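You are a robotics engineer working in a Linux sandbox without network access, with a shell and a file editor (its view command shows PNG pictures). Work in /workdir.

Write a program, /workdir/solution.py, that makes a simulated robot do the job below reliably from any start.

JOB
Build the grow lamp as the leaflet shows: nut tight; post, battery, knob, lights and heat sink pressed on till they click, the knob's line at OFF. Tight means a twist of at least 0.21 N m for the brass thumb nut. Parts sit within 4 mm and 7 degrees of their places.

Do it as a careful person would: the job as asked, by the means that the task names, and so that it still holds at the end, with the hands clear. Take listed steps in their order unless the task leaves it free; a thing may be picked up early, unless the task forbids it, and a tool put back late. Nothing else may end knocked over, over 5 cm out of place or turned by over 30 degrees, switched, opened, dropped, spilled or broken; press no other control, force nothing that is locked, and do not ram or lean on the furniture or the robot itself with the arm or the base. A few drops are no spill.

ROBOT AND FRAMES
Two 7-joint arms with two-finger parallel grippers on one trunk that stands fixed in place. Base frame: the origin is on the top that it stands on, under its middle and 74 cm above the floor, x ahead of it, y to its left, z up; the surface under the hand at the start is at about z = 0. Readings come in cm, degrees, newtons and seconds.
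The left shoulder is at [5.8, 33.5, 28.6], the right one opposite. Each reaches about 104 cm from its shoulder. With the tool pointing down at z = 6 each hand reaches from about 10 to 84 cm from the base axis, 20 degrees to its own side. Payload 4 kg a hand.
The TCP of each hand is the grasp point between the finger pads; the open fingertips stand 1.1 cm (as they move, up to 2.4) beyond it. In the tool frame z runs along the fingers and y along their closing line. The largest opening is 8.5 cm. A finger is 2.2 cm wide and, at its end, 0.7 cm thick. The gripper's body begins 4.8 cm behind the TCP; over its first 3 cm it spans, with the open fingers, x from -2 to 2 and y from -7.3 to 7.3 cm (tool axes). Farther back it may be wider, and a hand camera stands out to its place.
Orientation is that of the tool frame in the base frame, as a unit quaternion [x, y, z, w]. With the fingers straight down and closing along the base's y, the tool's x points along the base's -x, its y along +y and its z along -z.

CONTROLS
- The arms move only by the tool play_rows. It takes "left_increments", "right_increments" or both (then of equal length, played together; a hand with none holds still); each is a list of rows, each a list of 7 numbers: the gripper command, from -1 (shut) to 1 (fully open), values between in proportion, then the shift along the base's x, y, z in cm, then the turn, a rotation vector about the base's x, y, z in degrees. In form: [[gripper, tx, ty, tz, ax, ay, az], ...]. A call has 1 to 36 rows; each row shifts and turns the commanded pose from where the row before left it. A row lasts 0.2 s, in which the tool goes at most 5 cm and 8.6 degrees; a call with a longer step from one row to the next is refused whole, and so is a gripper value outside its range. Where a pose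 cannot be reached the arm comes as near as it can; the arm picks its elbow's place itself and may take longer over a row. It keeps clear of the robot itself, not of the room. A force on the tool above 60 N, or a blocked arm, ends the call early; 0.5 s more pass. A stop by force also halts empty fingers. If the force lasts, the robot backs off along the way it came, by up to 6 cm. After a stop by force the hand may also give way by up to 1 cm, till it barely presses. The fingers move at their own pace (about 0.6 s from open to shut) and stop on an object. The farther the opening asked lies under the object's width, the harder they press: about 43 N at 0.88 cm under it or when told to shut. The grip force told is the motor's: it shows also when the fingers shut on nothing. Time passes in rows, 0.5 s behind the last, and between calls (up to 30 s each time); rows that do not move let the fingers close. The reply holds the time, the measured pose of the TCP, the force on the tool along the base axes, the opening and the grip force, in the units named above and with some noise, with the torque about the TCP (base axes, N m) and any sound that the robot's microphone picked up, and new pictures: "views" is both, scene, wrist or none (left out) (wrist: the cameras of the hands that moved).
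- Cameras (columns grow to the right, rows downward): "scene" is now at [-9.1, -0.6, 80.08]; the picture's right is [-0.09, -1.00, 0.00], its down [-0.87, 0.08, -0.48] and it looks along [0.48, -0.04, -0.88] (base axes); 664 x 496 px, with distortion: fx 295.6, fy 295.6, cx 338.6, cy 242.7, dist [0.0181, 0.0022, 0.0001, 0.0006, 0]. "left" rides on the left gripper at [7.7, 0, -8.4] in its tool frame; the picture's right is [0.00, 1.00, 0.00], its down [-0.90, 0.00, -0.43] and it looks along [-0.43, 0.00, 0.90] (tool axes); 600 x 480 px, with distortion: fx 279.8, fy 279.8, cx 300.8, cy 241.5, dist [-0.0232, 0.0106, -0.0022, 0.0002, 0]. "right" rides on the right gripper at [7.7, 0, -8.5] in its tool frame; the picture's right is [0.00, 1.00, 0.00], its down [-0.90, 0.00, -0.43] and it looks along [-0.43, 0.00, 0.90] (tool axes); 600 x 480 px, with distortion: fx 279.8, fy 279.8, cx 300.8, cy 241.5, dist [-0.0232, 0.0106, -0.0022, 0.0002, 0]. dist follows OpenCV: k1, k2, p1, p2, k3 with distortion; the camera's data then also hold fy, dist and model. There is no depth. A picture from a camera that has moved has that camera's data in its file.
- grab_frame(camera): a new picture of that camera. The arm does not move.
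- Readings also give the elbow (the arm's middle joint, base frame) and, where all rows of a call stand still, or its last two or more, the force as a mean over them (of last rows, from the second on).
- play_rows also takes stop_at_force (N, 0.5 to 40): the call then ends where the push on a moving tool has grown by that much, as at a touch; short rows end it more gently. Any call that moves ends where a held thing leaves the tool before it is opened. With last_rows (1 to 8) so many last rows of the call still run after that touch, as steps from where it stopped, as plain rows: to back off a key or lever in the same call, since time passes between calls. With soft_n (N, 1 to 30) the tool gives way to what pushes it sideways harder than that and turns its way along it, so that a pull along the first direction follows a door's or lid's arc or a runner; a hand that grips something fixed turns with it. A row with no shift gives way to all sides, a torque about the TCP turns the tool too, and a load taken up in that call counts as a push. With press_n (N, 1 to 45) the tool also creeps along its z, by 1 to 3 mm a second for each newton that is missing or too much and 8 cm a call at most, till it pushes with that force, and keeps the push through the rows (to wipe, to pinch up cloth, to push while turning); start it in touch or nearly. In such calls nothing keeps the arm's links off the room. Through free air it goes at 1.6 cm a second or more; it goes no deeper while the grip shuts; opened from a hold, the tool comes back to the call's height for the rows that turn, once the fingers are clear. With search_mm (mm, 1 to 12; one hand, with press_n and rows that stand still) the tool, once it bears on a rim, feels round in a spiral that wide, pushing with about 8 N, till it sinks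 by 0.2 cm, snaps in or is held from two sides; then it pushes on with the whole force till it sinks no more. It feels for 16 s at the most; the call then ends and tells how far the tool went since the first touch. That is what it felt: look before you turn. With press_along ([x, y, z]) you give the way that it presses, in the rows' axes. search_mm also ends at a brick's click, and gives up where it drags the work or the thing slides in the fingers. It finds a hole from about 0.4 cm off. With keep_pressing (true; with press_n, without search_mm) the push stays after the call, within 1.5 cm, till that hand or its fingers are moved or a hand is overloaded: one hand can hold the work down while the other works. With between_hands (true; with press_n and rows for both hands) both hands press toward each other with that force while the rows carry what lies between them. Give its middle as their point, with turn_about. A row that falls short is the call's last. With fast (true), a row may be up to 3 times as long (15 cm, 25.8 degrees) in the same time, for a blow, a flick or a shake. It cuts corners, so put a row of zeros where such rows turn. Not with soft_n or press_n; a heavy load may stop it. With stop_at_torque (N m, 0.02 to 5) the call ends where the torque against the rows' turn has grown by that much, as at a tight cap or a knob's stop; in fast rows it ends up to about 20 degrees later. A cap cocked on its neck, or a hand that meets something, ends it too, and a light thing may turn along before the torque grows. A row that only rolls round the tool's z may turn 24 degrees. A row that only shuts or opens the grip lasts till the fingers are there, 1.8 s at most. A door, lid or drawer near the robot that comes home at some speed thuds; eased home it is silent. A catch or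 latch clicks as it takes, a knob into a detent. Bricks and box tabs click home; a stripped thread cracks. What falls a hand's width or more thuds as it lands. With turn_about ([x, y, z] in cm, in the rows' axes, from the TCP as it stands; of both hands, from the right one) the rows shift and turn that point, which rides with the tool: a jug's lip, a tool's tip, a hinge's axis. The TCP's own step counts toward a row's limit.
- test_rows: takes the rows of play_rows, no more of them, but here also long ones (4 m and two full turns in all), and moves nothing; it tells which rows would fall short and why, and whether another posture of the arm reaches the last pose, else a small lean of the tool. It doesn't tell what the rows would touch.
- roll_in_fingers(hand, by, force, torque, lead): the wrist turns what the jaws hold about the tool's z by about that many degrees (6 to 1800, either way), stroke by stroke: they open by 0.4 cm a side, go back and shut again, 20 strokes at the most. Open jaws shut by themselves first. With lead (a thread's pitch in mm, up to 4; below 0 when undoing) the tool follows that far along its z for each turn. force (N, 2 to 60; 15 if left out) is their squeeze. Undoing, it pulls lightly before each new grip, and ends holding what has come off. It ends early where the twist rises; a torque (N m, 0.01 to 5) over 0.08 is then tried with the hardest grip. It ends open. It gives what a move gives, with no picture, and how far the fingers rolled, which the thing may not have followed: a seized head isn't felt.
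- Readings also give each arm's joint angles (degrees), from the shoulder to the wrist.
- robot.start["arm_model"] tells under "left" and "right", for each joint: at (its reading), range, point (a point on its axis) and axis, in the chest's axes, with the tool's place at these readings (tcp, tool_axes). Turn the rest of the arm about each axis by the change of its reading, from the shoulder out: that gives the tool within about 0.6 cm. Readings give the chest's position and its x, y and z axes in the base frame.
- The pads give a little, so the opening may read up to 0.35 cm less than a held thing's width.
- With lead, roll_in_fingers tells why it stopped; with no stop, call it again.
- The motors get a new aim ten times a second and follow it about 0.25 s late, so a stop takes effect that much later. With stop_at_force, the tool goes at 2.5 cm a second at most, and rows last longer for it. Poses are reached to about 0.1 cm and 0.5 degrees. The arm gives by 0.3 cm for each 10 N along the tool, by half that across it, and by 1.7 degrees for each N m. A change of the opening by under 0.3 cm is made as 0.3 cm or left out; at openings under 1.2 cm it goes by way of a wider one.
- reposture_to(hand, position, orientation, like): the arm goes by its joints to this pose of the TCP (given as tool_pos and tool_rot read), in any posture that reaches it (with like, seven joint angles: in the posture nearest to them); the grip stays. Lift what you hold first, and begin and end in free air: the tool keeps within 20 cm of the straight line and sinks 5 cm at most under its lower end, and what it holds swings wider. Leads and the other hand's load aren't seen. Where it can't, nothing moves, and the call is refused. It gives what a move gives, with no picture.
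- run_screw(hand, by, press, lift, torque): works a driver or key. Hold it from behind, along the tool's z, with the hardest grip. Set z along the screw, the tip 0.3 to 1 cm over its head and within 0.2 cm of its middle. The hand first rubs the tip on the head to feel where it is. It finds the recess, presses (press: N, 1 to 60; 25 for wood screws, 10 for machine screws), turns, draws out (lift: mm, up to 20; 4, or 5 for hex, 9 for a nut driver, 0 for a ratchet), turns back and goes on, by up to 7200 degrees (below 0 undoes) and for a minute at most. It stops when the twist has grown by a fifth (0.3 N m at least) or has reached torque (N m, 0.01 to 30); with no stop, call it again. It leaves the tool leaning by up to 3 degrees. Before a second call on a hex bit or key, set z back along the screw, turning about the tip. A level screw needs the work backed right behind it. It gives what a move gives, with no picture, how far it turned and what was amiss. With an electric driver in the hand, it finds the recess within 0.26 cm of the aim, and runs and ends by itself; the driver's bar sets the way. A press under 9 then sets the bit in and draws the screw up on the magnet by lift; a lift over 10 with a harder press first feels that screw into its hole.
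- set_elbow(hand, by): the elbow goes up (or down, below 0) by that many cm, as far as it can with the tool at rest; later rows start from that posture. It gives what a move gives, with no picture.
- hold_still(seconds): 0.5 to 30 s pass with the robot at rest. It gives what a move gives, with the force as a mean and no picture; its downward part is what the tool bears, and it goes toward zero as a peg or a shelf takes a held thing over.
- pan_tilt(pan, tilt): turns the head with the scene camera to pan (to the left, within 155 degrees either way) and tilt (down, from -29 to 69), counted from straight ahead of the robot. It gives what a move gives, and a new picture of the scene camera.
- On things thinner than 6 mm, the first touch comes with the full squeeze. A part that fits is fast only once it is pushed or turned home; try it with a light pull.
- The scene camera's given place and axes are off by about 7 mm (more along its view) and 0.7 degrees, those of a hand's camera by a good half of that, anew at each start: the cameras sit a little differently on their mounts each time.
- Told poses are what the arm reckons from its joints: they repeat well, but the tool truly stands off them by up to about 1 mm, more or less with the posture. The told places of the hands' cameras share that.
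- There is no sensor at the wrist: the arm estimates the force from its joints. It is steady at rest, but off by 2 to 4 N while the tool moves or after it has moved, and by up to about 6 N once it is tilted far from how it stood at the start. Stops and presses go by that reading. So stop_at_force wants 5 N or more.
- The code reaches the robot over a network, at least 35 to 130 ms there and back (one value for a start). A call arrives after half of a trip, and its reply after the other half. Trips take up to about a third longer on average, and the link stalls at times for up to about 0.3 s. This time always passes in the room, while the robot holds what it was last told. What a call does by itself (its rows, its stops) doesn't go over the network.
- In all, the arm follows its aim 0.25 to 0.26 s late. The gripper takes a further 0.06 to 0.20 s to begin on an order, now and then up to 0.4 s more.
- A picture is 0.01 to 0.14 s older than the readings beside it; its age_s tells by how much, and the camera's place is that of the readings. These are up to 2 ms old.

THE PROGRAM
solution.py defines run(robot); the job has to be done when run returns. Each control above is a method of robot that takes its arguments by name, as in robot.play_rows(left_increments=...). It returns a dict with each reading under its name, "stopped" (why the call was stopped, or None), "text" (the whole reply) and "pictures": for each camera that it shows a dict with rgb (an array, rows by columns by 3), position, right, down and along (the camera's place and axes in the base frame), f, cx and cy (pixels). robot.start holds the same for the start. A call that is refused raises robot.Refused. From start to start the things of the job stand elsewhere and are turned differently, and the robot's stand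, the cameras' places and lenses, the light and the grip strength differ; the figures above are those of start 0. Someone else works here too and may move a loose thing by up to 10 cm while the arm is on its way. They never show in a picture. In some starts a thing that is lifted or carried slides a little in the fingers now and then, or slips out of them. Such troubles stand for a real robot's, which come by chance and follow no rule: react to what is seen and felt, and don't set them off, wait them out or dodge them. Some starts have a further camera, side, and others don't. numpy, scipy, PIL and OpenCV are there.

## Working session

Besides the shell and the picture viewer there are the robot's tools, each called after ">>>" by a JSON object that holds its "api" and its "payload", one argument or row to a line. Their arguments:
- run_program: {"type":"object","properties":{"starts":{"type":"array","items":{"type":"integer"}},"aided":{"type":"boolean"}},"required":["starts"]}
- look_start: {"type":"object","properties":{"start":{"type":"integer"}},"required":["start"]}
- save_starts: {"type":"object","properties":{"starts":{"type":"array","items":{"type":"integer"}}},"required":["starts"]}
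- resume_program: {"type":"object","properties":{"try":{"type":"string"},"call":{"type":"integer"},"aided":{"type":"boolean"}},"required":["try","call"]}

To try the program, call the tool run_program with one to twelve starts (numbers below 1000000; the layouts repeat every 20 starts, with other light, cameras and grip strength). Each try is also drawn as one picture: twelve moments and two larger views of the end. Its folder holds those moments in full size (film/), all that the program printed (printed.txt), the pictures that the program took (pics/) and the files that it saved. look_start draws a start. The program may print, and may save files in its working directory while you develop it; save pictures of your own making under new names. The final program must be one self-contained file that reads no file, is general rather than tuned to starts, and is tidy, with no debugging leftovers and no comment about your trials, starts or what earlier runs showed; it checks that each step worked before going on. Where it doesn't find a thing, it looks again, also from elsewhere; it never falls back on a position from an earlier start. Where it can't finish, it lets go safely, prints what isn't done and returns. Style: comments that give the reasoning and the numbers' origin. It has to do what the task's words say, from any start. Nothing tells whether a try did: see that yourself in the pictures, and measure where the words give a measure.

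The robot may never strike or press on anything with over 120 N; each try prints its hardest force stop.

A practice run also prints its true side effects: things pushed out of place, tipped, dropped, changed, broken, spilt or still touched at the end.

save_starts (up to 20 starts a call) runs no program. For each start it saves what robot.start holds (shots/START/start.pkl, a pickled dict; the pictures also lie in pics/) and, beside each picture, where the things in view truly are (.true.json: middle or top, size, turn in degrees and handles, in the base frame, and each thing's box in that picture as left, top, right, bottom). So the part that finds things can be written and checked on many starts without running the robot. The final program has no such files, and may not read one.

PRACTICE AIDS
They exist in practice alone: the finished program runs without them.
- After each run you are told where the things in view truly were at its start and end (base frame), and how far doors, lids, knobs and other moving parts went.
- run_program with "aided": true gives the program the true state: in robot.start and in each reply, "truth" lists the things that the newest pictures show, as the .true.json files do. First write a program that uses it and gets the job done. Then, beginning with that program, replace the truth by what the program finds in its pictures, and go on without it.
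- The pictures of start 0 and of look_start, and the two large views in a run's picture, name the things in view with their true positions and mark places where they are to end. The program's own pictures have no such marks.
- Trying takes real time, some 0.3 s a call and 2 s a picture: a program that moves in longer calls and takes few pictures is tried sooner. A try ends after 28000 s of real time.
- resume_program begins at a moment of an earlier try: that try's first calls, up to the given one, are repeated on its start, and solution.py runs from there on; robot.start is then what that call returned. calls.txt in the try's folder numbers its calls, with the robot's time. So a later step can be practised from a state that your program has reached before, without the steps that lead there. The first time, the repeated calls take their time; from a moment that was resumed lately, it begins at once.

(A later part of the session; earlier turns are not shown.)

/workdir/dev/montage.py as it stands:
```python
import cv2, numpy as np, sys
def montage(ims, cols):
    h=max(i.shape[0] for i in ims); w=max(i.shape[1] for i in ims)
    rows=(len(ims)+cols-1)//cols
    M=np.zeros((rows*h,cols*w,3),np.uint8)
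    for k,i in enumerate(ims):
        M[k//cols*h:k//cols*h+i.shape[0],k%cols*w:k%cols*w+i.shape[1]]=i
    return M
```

View /workdir/view/a.png

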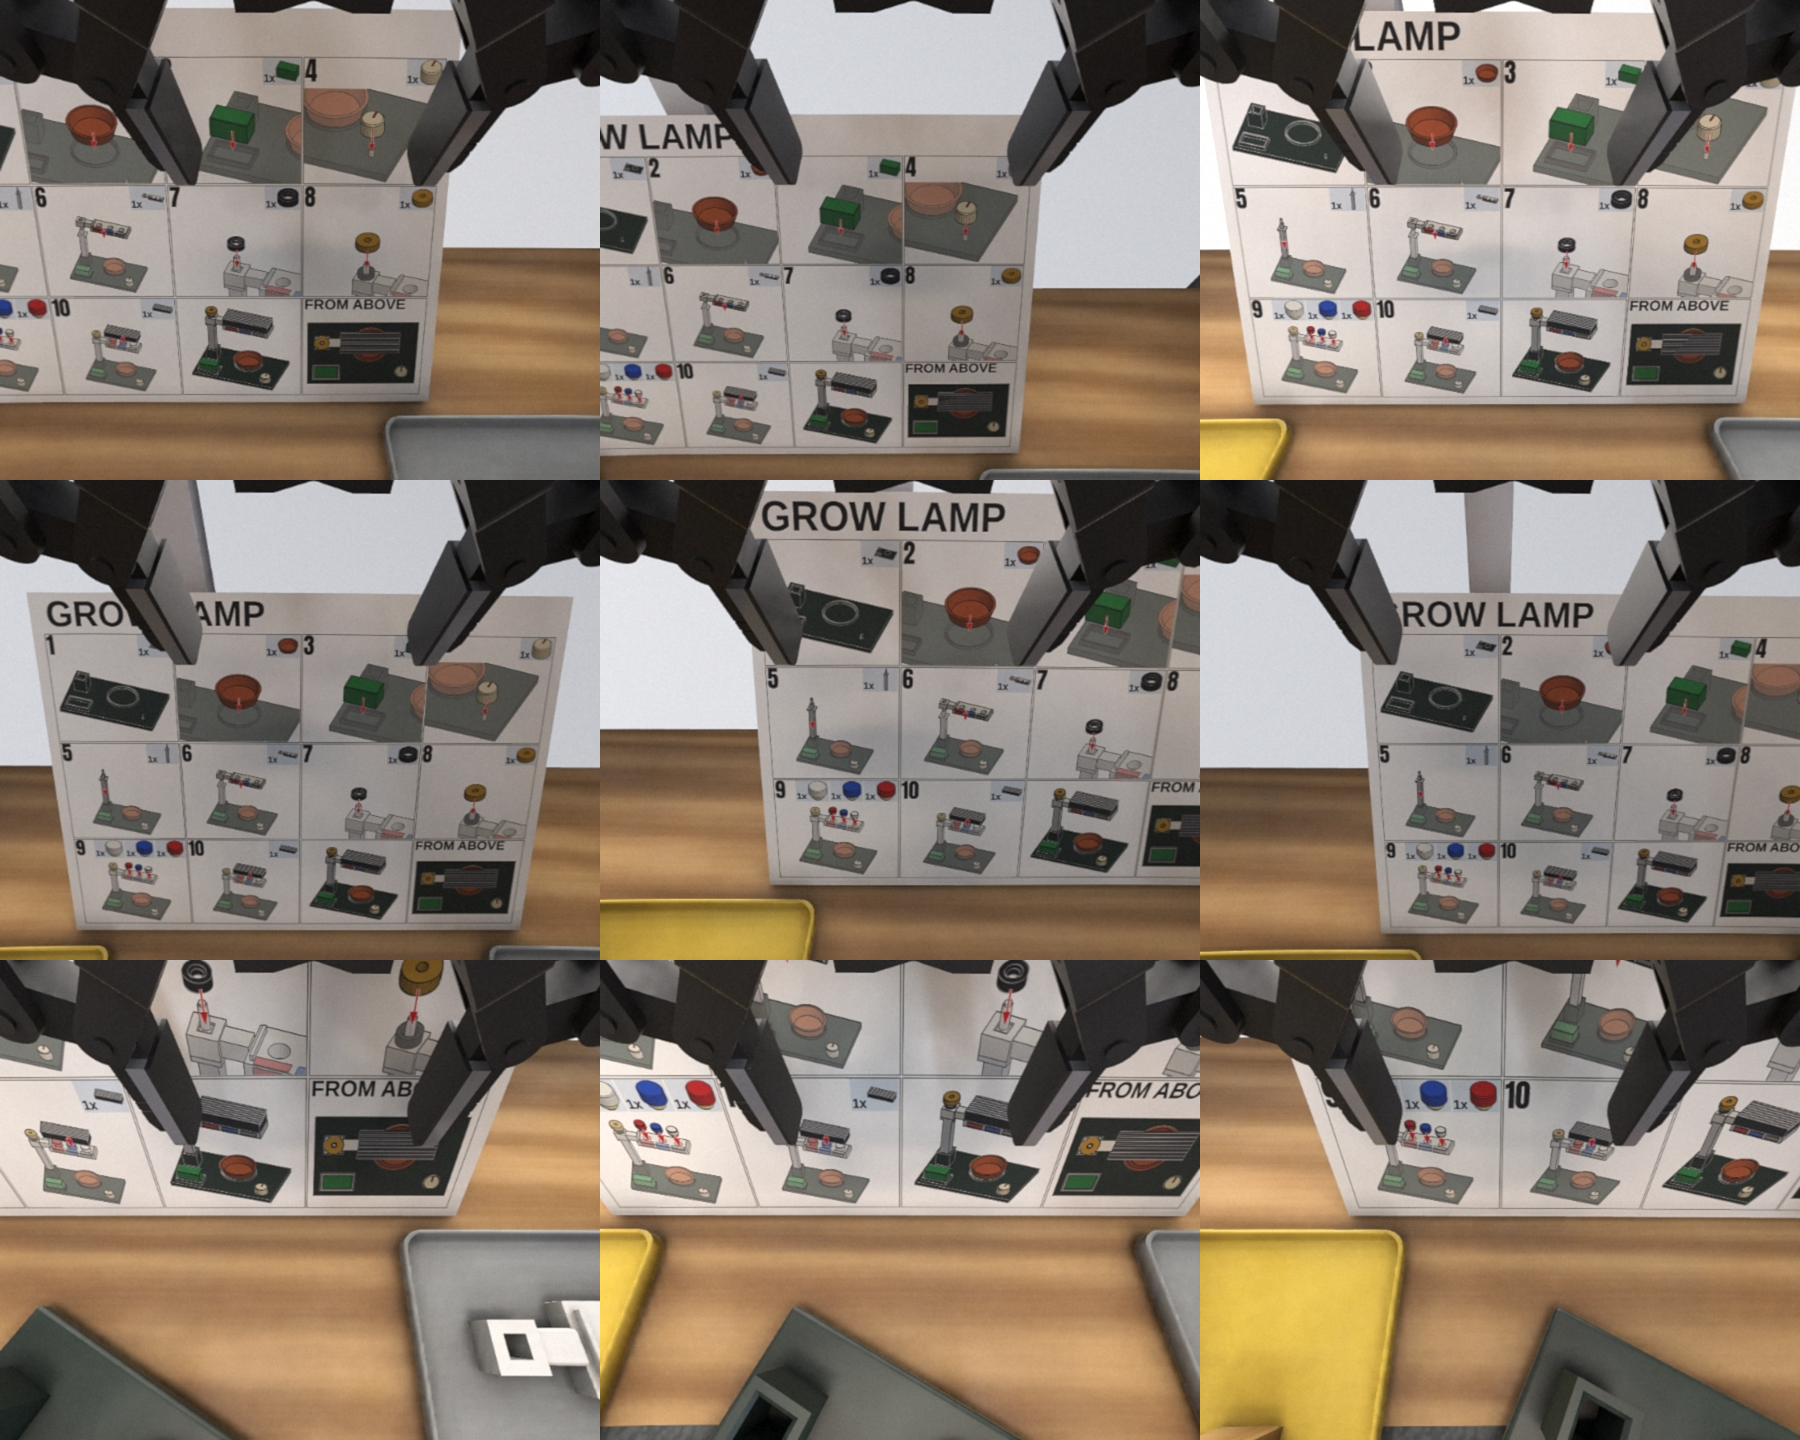

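```bash
cd /workdir
cat > solution.py <<'E'
import numpy as np, math, pickle
from scipy.spatial.transform import Rotation as Rot

DOWN = Rot.from_quat([0,1,0,0])
def run(robot):
    st = {'r': robot.start}
    yaw = {'left':0,'right':0}
    log=[]
    T={t['name']:t for t in robot.start['truth']} if isinstance(robot.start['truth'],list) else robot.start['truth']
    print(robot.start['truth'])
    def pose(h):
        r = st['r']; return np.array(r[h+'_tool_pos']), Rot.from_quat(r[h+'_tool_rot'])
    def move(h, p, R, g=1, views=None):
        p0, R0 = pose(h)
        d = np.array(p)-p0; w = (R*R0.inv()).as_rotvec(degrees=True)
        n = max(1, int(math.ceil(max(np.linalg.norm(d)/4.5, np.linalg.norm(w)/8))))
        rows = [[g, *(d/n), *(w/n)]]*n
        kw = {h+'_increments': [list(map(float, r)) for r in rows]}
        if views: kw['views'] = views
        r = st['r'] = robot.play_rows(**kw)
        print(h, np.round(p,1), r[h+'_tool_pos'], r[h+'_joint angles'], r['stopped'])
        if views: log.append((h,r))
        return st['r']
    def look(h, target, yw, dist, tilt=0, ang=12):
        # target on the ray 'ang' degrees above the optical axis
        R = Rot.from_euler('z', yw, degrees=True)*Rot.from_euler('y', -tilt, degrees=True)*DOWN
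        a = math.radians(25.5-ang)
        ray = R.apply([-math.sin(a),0,math.cos(a)])
        c = np.array(target)-ray*dist
        return move(h, c - R.apply([7.7,0,-8.45]), R, views='wrist')
    move('left', [30,35,35], DOWN)
    move('right', [30,-10,35], DOWN)
    f=np.array([28.2,-2.4,1]); ex=np.array([math.cos(math.radians(-117)),math.sin(math.radians(-117)),0]); ey=np.cross([0,0,1],ex)
    look('right', f, -27, 24)
    look('right', f-7*ex, -27, 17)
    look('right', f+7*ex, -27, 15)
    look('right', f+7*ex-3*ey, -27, 16, tilt=30)
    look('right', f-7*ex-3*ey, -27, 17, tilt=30)
    look('right', f, -117, 24)
    look('right', f, -207, 24)
    look('right', f, -117, 30)
    look('right', [37.5,-31,2], -20, 16)
    look('right', [37.5,-31,2], 0, 16, tilt=35)
    look('right', [27.5,-29,2], 0, 15)
    look('right', [27.5,-29,2], 0, 15, tilt=35)
    look('right', [21,-33,2], 0, 15)
    look('right', [21,-33,2], 0, 15, tilt=35)
    look('right', [27.5,-29,2], -90, 19, tilt=40)
    look('right', [37.5,-29,2], -90, 19, tilt=40)
    move('right', [30,-30,35], DOWN)
    look('left', [30,27,2], -30, 32)
    look('left', [22,33,1], -60, 32)
    pickle.dump(log,open('log.pkl','wb'))
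E
```

```text
(no output)
```

>>> {"api": "run_program", "payload": {
  "starts": [0],
  "aided": true
}}

```text
start 0: the program ran to its end; ended at 45 s after 21 calls; force stops 0; side effects: none; picture: runs/003_start0/film.png
truly, at the start (base frame, cm): lamp foot middle [28.2, -2.4, 2.3], turned -117.0 degrees; clay saucer middle [37.0, 31.5, 1.4], turned -90.0 degrees; white lamp head middle [37.5, -30.9, 1.4], turned -90.0 degrees; black spacer middle [22.0, 33.0, 0.8], turned -90.0 degrees; green battery middle [22.0, 20.0, 1.8], turned -90.0 degrees; timer knob middle [28.2, 32.5, 1.3], turned -90.0 degrees; square lamp post middle [32.0, 21.5, 8.7], turned -90.0 degrees; brass thumb nut middle [22.0, 27.0, 1.1], turned -90.0 degrees; red plug-in light middle [21.5, -24.5, 1.5], turned -90.0 degrees; blue plug-in light middle [21.5, -31.0, 1.5], turned -90.0 degrees; white plug-in light middle [18.6, -36.9, 1.5], turned -101.0 degrees; black heat sink middle [27.5, -28.8, 1.6], turned -82.0 degrees; grow lamp leaflet middle [55.5, -2.0, 13.3], turned -90.0 degrees; yellow lamp tray middle [30.0, 27.0, 1.7], turned -90.0 degrees; grey lamp tray middle [30.0, -31.0, 0.7], turned -90.0 degrees
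truly, at the end (base frame, cm): lamp foot middle [28.2, -2.4, 2.3], turned -117.0 degrees; clay saucer middle [37.0, 31.5, 1.4], turned -90.0 degrees; white lamp head middle [37.5, -30.9, 1.4], turned -90.0 degrees; black spacer middle [22.0, 33.0, 0.8], turned -90.0 degrees; green battery middle [22.0, 20.0, 1.8], turned -90.0 degrees; timer knob middle [28.2, 32.5, 1.3], turned -90.0 degrees; square lamp post middle [32.0, 21.5, 8.7], turned -90.0 degrees; brass thumb nut middle [22.0, 27.0, 1.1], turned -90.0 degrees; red plug-in light middle [21.5, -24.5, 1.5], turned -90.0 degrees; blue plug-in light middle [21.5, -31.0, 1.5], turned -90.0 degrees; white plug-in light middle [18.6, -36.9, 1.5], turned -101.0 degrees; black heat sink middle [27.5, -28.8, 1.6], turned -82.0 degrees; yellow lamp tray middle [30.0, 27.0, 1.7], turned -90.0 degrees; blue towel middle [21.9, 52.0, 2.0], its own corners [[20.0, 52.3, 0.1], [13.4, 47.8, 1.2], [30.0, 46.6, 1.5], [36.3, 48.4, 0.1]], 21% lying open; grey lamp tray middle [30.0, -31.0, 0.7], turned -90.0 degrees
size': [12.3, 4.7, 2.4], 'yaw': -82.0, 'tilt': 0, 'foot_top_z': [0.4, 2.8]}, {'name': 'grow lamp leaflet', 'centre': [55.5, -2.0, 13.3], 'size': [42.0, 19.3, 26.5], 'yaw': -90.0, 'tilt': 0, 'foot_top_z': [0.0, 26.5]}, {'name': 'yellow lamp tray', 'centre': [30.0, 27.0, 1.7], 'size': [25.0, 29.0, 3.4], 'yaw': -90.0, 'tilt': 0, 'foot_top_z': [0.0, 3.4]}, {'name': 'grey lamp tray', 'centre': [30.0, -31.0, 0.7], 'size': [25.0, 29.0, 1.4], 'yaw': -90.0, 'tilt': 0, 'foot_top_z': [0.0, 1.5]}]
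left [30 35 35] [30.01, 35.07, 35.04] [-100.8, 23.6, -121.8, 106.1, 19.8, 86.7, 155.8] None
right [ 30 -10  35] [30.13, -10.06, 35.01] [4.3, 5.5, -42.7, 94.4, 3.7, 81.6, 132.5] None
right [30.1 -3.4 15.9] [29.96, -3.27, 15.91] [25.3, 25.0, -34.8, 110.4, 18.4, 50.3, 83.6] None
right [34.7  2.1  9.1] [34.74, 2.11, 9.0] [31.0, 38.9, -29.5, 101.7, 25.1, 46.0, 80.3] None
right [ 28.8 -10.5   7.1] [28.66, -10.61, 7.21] [22.7, 29.0, -28.5, 128.2, 28.7, 28.5, 78.9] None
right [22.2 -7.2  9.1] [22.35, -7.15, 9.11] [78.5, 30.7, -9.0, 127.1, 46.3, 46.7, 26.4] None
right [28.   5.6  9.9] [28.07, 5.61, 9.87] [72.3, 40.0, -10.6, 101.3, 42.2, 58.1, 43.0] None
right [27.2 -4.3 15.9] [27.18, -4.36, 15.86] [51.6, 18.1, -2.1, 115.8, 0.8, 46.2, 8.7] None
right [26.3 -1.4 15.9] [26.27, -1.42, 15.85] [69.7, 20.5, 16.6, 112.7, -8.0, 48.3, -75.5] None
right [27.9 -3.  21.7] [27.89, -3.0, 21.73] [53.8, 14.4, 0.1, 107.5, 0.0, 58.1, 9.5] None
right [ 41.2 -32.4   9.1] [41.3, -32.35, 9.05] [-8.8, 26.8, -12.6, 120.9, 9.9, 33.5, 149.4] None
right [ 36.7 -31.   10.1] [38.74, -31.53, 9.79] [14.5, 17.2, 11.1, 144.8, 12.1, -1.4, 154.6] None
right [ 31.7 -29.    8.1] [31.65, -29.05, 8.19] [-2.7, 20.2, -14.3, 138.2, 13.6, 22.3, 156.8] None
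right [ 27.4 -29.    9.4] [30.82, -29.01, 8.43] [-14.0, 19.1, -30.4, 144.8, 44.8, 16.4, 122.6] None
right [ 25.2 -33.    8.1] [29.08, -30.37, 8.41] [-47.0, 49.6, -86.4, 145.2, 71.9, 55.8, 87.4] None
right [ 20.9 -33.    9.4] [29.13, -30.3, 8.36] [-46.7, 49.5, -86.2, 145.0, 71.9, 55.7, 87.3] None
right [ 27.5 -25.1  11.8] [29.28, -30.01, 8.64] [-43.4, 48.4, -86.1, 145.1, 71.8, 57.1, 80.7] None
right [ 37.5 -25.1  11.8] [37.44, -25.09, 11.71] [11.2, 47.3, -46.2, 109.9, 51.5, 84.5, 3.3] None
right [ 30 -30  35] [30.03, -30.08, 35.03] [-57.0, 46.8, -128.8, 106.0, 36.1, 104.2, 107.9] None
left [30.2 26.9 24.7] [30.16, 26.85, 24.68] [-62.5, 30.5, -106.5, 120.5, 31.0, 72.2, 153.0] None
left [22.1 32.8 23.7] [22.19, 32.86, 23.67] [-64.2, 54.9, -134.5, 132.5, 35.8, 91.4, 155.7] None
```

```bash
cd /workdir; python3 - <<'E'
import sys,glob; sys.path.insert(0,'dev')
from montage import *
fs=sorted(glob.glob('runs/003_start0/pics/*.png'))[3:]
print(fs)
ims=[cv2.imread(f)[::-1,::-1] for f in fs]
cv2.imwrite('view/a.png',montage(ims[:9],3))
cv2.imwrite('view/b.png',montage([ims[i] for i in (9,10,11,12,15,16)],3))
E
```

```text
['runs/003_start0/pics/004_right.png', 'runs/003_start0/pics/005_right.png', 'runs/003_start0/pics/006_right.png', 'runs/003_start0/pics/007_right.png', 'runs/003_start0/pics/009_right.png', 'runs/003_start0/pics/010_right.png', 'runs/003_start0/pics/011_right.png', 'runs/003_start0/pics/013_right.png', 'runs/003_start0/pics/014_right.png', 'runs/003_start0/pics/016_right.png', 'runs/003_start0/pics/017_right.png', 'runs/003_start0/pics/018_right.png', 'runs/003_start0/pics/020_right.png', 'runs/003_start0/pics/021_right.png', 'runs/003_start0/pics/022_right.png', 'runs/003_start0/pics/023_right.png', 'runs/003_start0/pics/026_left.png', 'runs/003_start0/pics/027_left.png']
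```

View /workdir/view/a.png

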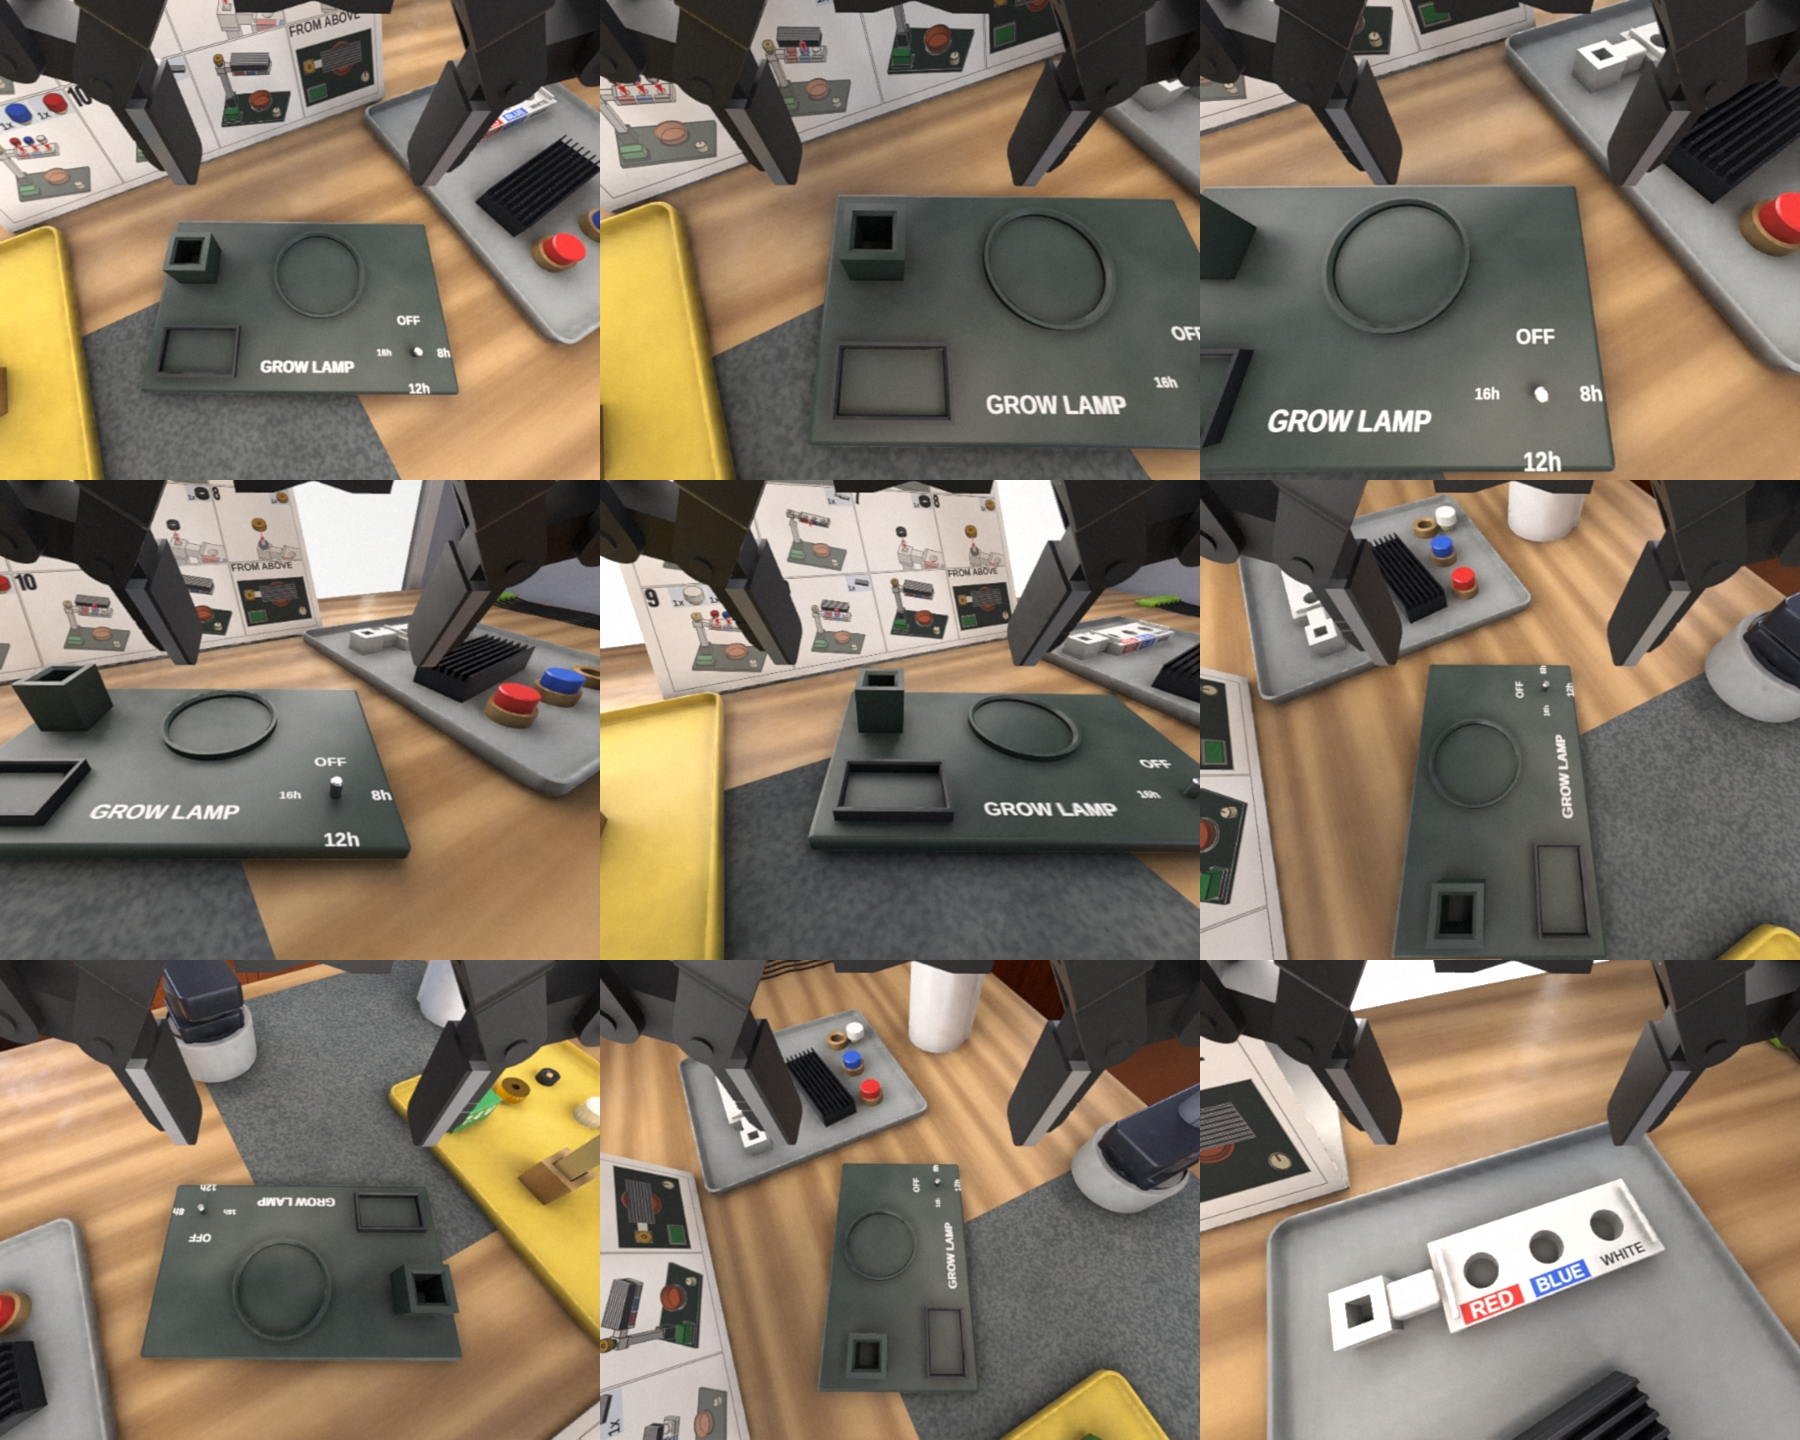

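View /workdir/view/b.png

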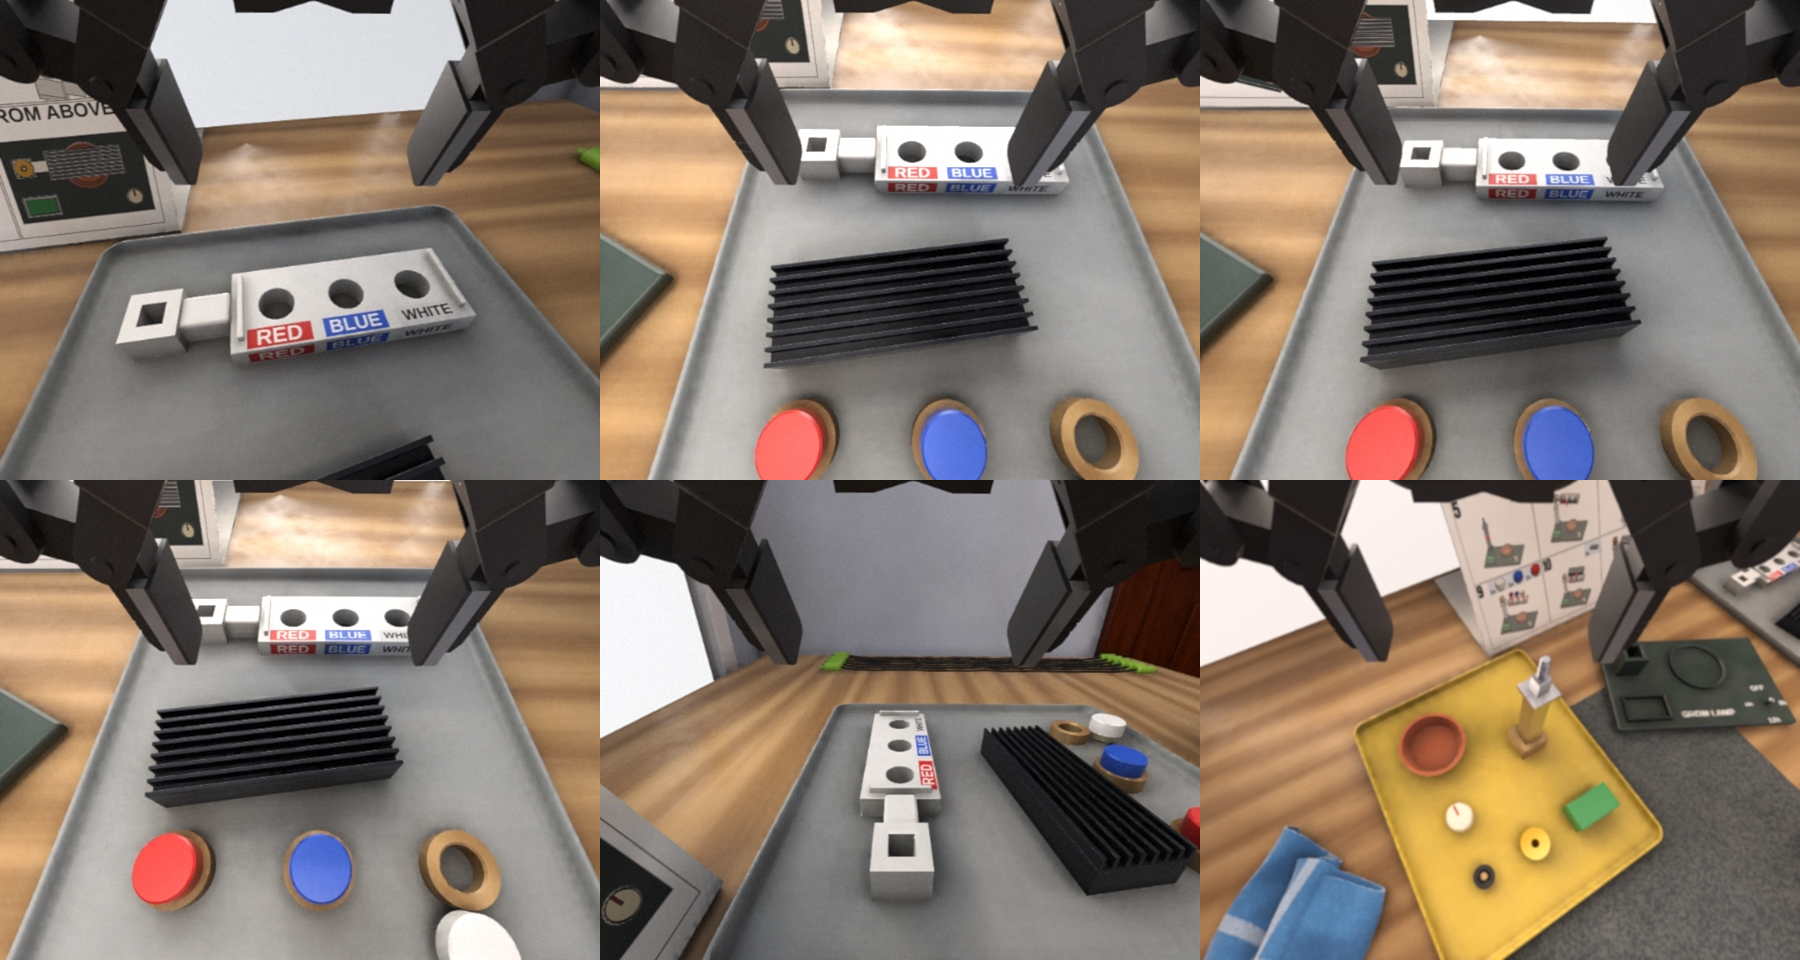

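```bash
cd /workdir
cat > dev/base0.py <<'E'
import numpy as np, math, pickle
from scipy.spatial.transform import Rotation as Rot
def rot(axis, deg):
    return Rot.from_euler(axis, deg, degrees=True).as_matrix()
DOWN = np.diag([-1.,1,-1])
def frame(p=(0,0,0), R=np.eye(3)):
    T=np.eye(4); T[:3,:3]=R; T[:3,3]=p; return T
def aim(yaw, tilt=0, roll=0):
    return rot('z',yaw)@rot('y',-tilt)@rot('x',roll)@DOWN
UP,FORE,HAND=42.1,31.45,30.95
class Arm:
    def __init__(s, dev, side):
        s.dev=dev; s.side=side; s.sg=1 if side=='right' else -1; s.g=1
        s.S=np.array([6,-33*s.sg,28.6])
    @property
    def T(s):
        r=s.dev.r; return frame(r[s.side+'_tool_pos'], Rot.from_quat(r[s.side+'_tool_rot']).as_matrix())
    @property
    def q(s): return np.array(s.dev.r[s.side+'_joint angles'])
    def polar(s,T):
        d=T[:3,3]-HAND*T[:3,2]-s.S
        return math.degrees(math.atan2(d[1],d[0])), math.hypot(d[0],d[1]), d[2]
    def nominal(s,T):
        az,r,h=s.polar(T); D=math.hypot(r,h)
        c=np.clip((D*D-UP*UP-FORE*FORE)/(2*UP*FORE),-1,1); q4=math.degrees(math.acos(c))
        q2=90-math.degrees(math.atan2(h,r))-math.degrees(math.acos(np.clip((D*D+UP*UP-FORE*FORE)/(2*D*UP),-1,1)))
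        F=rot('z',az)@rot('y',q2+q4)
        a,b,c=Rot.from_matrix(F.T@T[:3,:3]).as_euler('ZYZ',degrees=True)
        if abs(a)>90: a,b,c=a-math.copysign(180,a),-b,c+180
        w=lambda x:(x+180)%360-180
        return np.array([s.sg*az,q2,0,q4,-s.sg*a,b,w(180-s.sg*c)]),D
    def play(s, rows, **kw):
        rows=[[float(x) for x in r] for r in rows]
        for i in range(0,len(rows),36):
            k=dict(kw)
            if i+36<len(rows): k.pop('views',None)
            r=s.dev.r=s.dev.robot.play_rows(**{s.side+'_increments':rows[i:i+36]},**k)
            if r['stopped']: print('STOP',r['stopped']); break
        if 'views' in kw: s.dev.log.append(r)
        return r
    def rows(s, path, step=4.5):
        out=[]; A=s.T
        for B in path:
            d=B[:3,3]-A[:3,3]; w=Rot.from_matrix(B[:3,:3]@A[:3,:3].T).as_rotvec(degrees=True)
            n=max(1,int(math.ceil(max(np.linalg.norm(d)/step,np.linalg.norm(w)/8.4))))
            out+=[[s.g,*(d/n),*(w/n)]]*n; A=B
        return out
    def line(s,T,step=4.5,**kw):
        r=s.play(s.rows([T],step),**kw); s.report(T); return r
    def report(s,T):
        E=s.T; print(s.side,'to',T[:3,3].round(1),'err',(E[:3,3]-T[:3,3]).round(2),Rot.from_matrix(E[:3,:3]@T[:3,:3].T).as_rotvec(degrees=True).round(1),s.q,'nom',s.nominal(T)[0].round(0),s.dev.r[s.side+'_contact_force'])
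    def split(s,T):
        z=-T[:3,2]; ax=np.cross([0,0,1],z); n=np.linalg.norm(ax)
        lean=ax/n*math.atan2(n,z[2]) if n>1e-9 else np.zeros(3)
        U=Rot.from_rotvec(-lean).as_matrix()@T[:3,:3]@DOWN
        return math.degrees(math.atan2(U[1,0],U[0,0])),lean
    def swing(s,A,B,now=True):
        (a0,r0,h0),(a1,r1,h1)=s.polar(A),s.polar(B)
        (y0,l0),(y1,l1)=s.split(A),s.split(B)
        t0=180+s.sg*(y0-a0); t1=180+s.sg*(y1-a1)
        q=s.q; t0+=360*round((q[6]+q[4]*math.cos(math.radians(q[5]))-t0)/360); t1=(t1+180)%360-180
        y1=y0+s.sg*(t1-t0)+(a1-a0)
        n=int(max(abs(y1-y0)/7.5,np.linalg.norm(B[:3,3]-A[:3,3])/4,np.degrees(np.linalg.norm(l1-l0))/6))+1
        out=[]
        for u in np.linspace(0,1,n+1)[1:]:
            m=lambda a,b:a+(b-a)*u
            R=Rot.from_rotvec(m(l0,l1)).as_matrix()@aim(m(y0,y1))
            az=math.radians(m(a0,a1))
            out.append(frame(s.S+[m(r0,r1)*math.cos(az),m(r0,r1)*math.sin(az),m(h0,h1)]+HAND*R[:,2],R))
        return out
    def go(s,T,z=None,**kw):
        A=s.T.copy(); B=T.copy(); path=[]
        if z is not None:
            if A[2,3]<z: A[2,3]=z; path.append(A)
            B[2,3]=max(B[2,3],z)
        path+=s.swing(A,B)
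        if B[2,3]>T[2,3]: path.append(T)
        r=s.play(s.rows(path),**kw); s.report(T); return r
    def grip(s,w,**kw):
        s.g=float(np.clip(w/4.25-1,-1,1)); r=s.play([[s.g,0,0,0,0,0,0]],**kw)
        print('grip',w,r[s.side+'_width'],r[s.side+'_grasp_force']); return r
    def view(s,target,yaw,dist,tilt=0,ang=12,roll=0):
        R=aim(yaw,tilt,roll); a=math.radians(25.5-ang)
        c=np.array(target)-R@[-math.sin(a),0,math.cos(a)]*dist
        return frame(c-R@[7.7,0,-8.45],R)
    def look(s,target,yaw,dist,tilt=0,ang=12,z=None):
        return s.go(s.view(target,yaw,dist,tilt,ang),z,views='wrist')
class Dev:
    def __init__(s,robot):
        s.robot=robot; s.r=robot.start; s.log=[]; s.L=Arm(s,'left'); s.R=Arm(s,'right')
    def save(s): pickle.dump(s.log,open('log.pkl','wb'))
E
cat > dev/exp.py <<'E'
def run(robot):
    d=Dev(robot); L,R=d.L,d.R
    L.go(frame([25,62,32],aim(130)))
    R.go(frame([30,0,28],aim(-30)))
    print(robot.test_rows(right_increments=[[1,0,10,0,0,0,0],[1,0,100,0,0,0,0]]))
    R.look([22,23,1],45,15,ang=20)
    R.look([22,23,1],45,15,tilt=40)
    R.look([22,31,1],45,15,tilt=40)
    R.look([23,32,1],45,14,tilt=10,ang=25)
    R.look([28,32,1],20,14,tilt=10,ang=25)
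    R.look([28,32,1],20,15,tilt=40)
    R.look([37,31.5,1],-20,16,tilt=30,z=25)
    R.look([22,20,1],-30,15,tilt=35,z=25)
    R.look([32,21.5,15],0,16,tilt=45,z=25)
    R.look([32,21.5,15],0,14,tilt=5,z=25)
    R.look([32,21.5,8],45,20,tilt=45)
    R.look([32,21.5,3],45,18,tilt=45)
    R.go(frame([30,-10,30],aim(-20)),z=25)
    L.go(frame([35,15,25],aim(0+1)))
    R.look([35,15,33],90,28,tilt=55)
    L.go(frame([35,15,25],aim(90)))
    R.look([35,15,33],90,30,tilt=55)
    for w in (6,4,2.6,0):
        L.grip(w); R.grip(w,views='both')
    for k in range(4):
        R.line(frame([40,-10,25+k*.05],aim(-40)))
    for k in range(6):
        R.play([[R.g,0.05,0,0,0,0,0]]); print(R.T[:3,3])
    d.save()
E
cat dev/base0.py dev/exp.py > solution.py
```

```text
(no output)
```

>>> {"api": "run_program", "payload": {
  "starts": [0],
  "aided": true
}}

```text
start 0: the program ran to its end; ended at 73 s after 38 calls; force stops 0; side effects: none; picture: runs/004_start0/film.png
truly, at the start (base frame, cm): lamp foot middle [28.2, -2.4, 2.3], turned -117.0 degrees; clay saucer middle [37.0, 31.5, 1.4], turned -90.0 degrees; white lamp head middle [37.5, -30.9, 1.4], turned -90.0 degrees; black spacer middle [22.0, 33.0, 0.8], turned -90.0 degrees; green battery middle [22.0, 20.0, 1.8], turned -90.0 degrees; timer knob middle [28.2, 32.5, 1.3], turned -90.0 degrees; square lamp post middle [32.0, 21.5, 8.7], turned -90.0 degrees; brass thumb nut middle [22.0, 27.0, 1.1], turned -90.0 degrees; red plug-in light middle [21.5, -24.5, 1.5], turned -90.0 degrees; blue plug-in light middle [21.5, -31.0, 1.5], turned -90.0 degrees; white plug-in light middle [18.6, -36.9, 1.5], turned -101.0 degrees; black heat sink middle [27.5, -28.8, 1.6], turned -82.0 degrees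; grow lamp leaflet middle [55.5, -2.0, 13.3], turned -90.0 degrees; yellow lamp tray middle [30.0, 27.0, 1.7], turned -90.0 degrees; grey lamp tray middle [30.0, -31.0, 0.7], turned -90.0 degrees
truly, at the end (base frame, cm): lamp foot middle [28.2, -2.4, 2.3], turned -117.0 degrees; clay saucer middle [36.6, 35.3, 1.4], turned -89.0 degrees; white lamp head middle [37.5, -30.9, 1.4], turned -90.0 degrees; black spacer middle [21.6, 36.4, 0.8], turned -88.0 degrees; green battery middle [22.0, 23.4, 1.8], turned -88.0 degrees; timer knob middle [27.8, 36.0, 1.3], turned -88.0 degrees; square lamp post middle [31.9, 25.3, 8.7], turned -88.0 degrees; brass thumb nut middle [21.7, 30.3, 1.1], turned -88.0 degrees; red plug-in light middle [21.5, -24.5, 1.5], turned -90.0 degrees; blue plug-in light middle [21.5, -31.0, 1.5], turned -90.0 degrees; black heat sink middle [27.5, -28.8, 1.6], turned -82.0 degrees; grow lamp leaflet middle [55.5, -2.0, 13.3], turned -90.0 degrees; yellow lamp tray middle [29.7, 30.7, 1.7], turned -88.0 degrees; grey lamp tray middle [30.0, -31.0, 0.7], turned -90.0 degrees
rr [1.13 6.66 2.13] [  2.2  14.4 -18.6] [ 75.9  59.3 -23.1  30.6  49.3 100.1  77.2] nom [88. 41.  0. 80. 50. 68. 69.] [-2.5, -0.7, -0.9]
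right to [36.  21.5 20.5] err [-0.06  0.02  0.13] [-0.1 -0.3  0.1] [ 48.5  50.9 -38.5  55.   34.5  81.4  99.8] nom [ 63.  46.   0.  56.   5.  76. 116.] [-1.6, 1.2, 1.1]
right to [28.  17.5 17.9] err [ 0.04  0.   -0.12] [-0.2  0.1 -0. ] [ 61.5  28.9 -23.8 120.1 103.3  35.2  53.6] nom [  79.   26.    0.  121.  -74.  -25. -133.] [0.0, 0.4, 0.7]
right to [29.2 18.7 11.9] err [-0.    0.06  0.03] [ 0.   0.1 -0. ] [ 60.7  38.8 -23.9 120.  117.7  40.   40.6] nom [  78.   36.    0.  121.  -55.  -28. -153.] [-2.0, -0.4, 1.1]
right to [ 30. -10.  30.] err [ 0.   -0.09  0.08] [ 0.1 -0.4 -0. ] [ 15.8   5.7 -30.6 102.7   3.3  72.1 112.8] nom [ 44.   4.   0. 103.  -0.  72. 116.] [-2.5, 2.9, -1.0]
left to [35. 15. 25.] err [-0.02  0.01  0.08] [-0.2  0.2 -0.1] [-12.6  14.7 -53.7 107.3  12.8  64.5 133.3] nom [ 32.   8.   0. 109.   0.  63. 147.] [1.2, 0.9, -1.8]
right to [35.   0.3 44.7] err [ 0.04 -0.02 -0.02] [ 0.   0.  -0.2] [ 4.500e+00 -1.000e-01 -1.050e+01  1.052e+02 -5.780e+01  6.920e+01
 -8.580e+01] nom [ 15.  -0.   0. 106. -58.  69. -86.] [-2.3, -0.3, -1.6]
left to [35. 15. 25.] err [-0.06  0.   -0.09] [ 0.3 -0.  -0.2] [  1.6  11.3 -35.7 107.7   7.5  63.5  50. ] nom [ 32.   8.   0. 109.   0.  63.  58.] [-1.7, -0.9, -2.1]
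right to [35.  -1.6 45.5] err [0.04 0.02 0.05] [-0.  -0.  -0.1] [  2.8  -1.1  -8.7 104.8 -57.3  72.8 -85. ] nom [ 12.  -1.   0. 105. -57.  73. -85.] [-0.9, 1.4, -0.9]
grip 6 6.05 0.0
grip 6 6.05 0.2
grip 4 4.03 0.0
grip 4 4.03 0.1
grip 2.6 2.64 0.0
grip 2.6 2.64 0.0
grip 0 0.0 31.2
grip 0 0.0 31.2
right to [ 40. -10.  25.] err [-0.47  0.6   1.72] [ 2.5 -4.8  9.5] [-104.2  -70.   -53.8   99.1  -66.5  117.5 -175.4] nom [ 34.  17.   0.  97.  -0.  66. 106.] [-2.8, -0.2, 0.4]
right to [ 40. -10.  25.] err [-0.52  0.38  1.58] [ 2.5 -4.8  9.5] [-104.3  -69.9  -53.9   99.5  -66.3  117.4 -175. ] nom [ 34.  17.   0.  97.  -0.  66. 106.] [-3.6, 0.2, 0.1]
right to [ 40.  -10.   25.1] err [-0.5   0.31  1.44] [ 2.5 -4.8  9. ] [-104.4  -70.1  -53.9   99.7  -66.3  117.3 -175.3] nom [ 34.  17.   0.  97.  -0.  66. 106.] [-2.9, 0.2, -0.4]
right to [ 40.  -10.   25.2] err [-0.54  0.21  1.38] [ 2.5 -4.8  9. ] [-104.4  -70.   -53.9   99.8  -66.2  117.2 -175.1] nom [ 34.  17.   0.  97.   0.  66. 106.] [-2.5, -0.1, -0.1]
[39.59 -9.8  26.53]
[39.57 -9.8  26.53]
[39.57 -9.8  26.53]
[39.68 -9.8  26.54]
[39.67 -9.79 26.54]
[39.79 -9.82 26.51]
```

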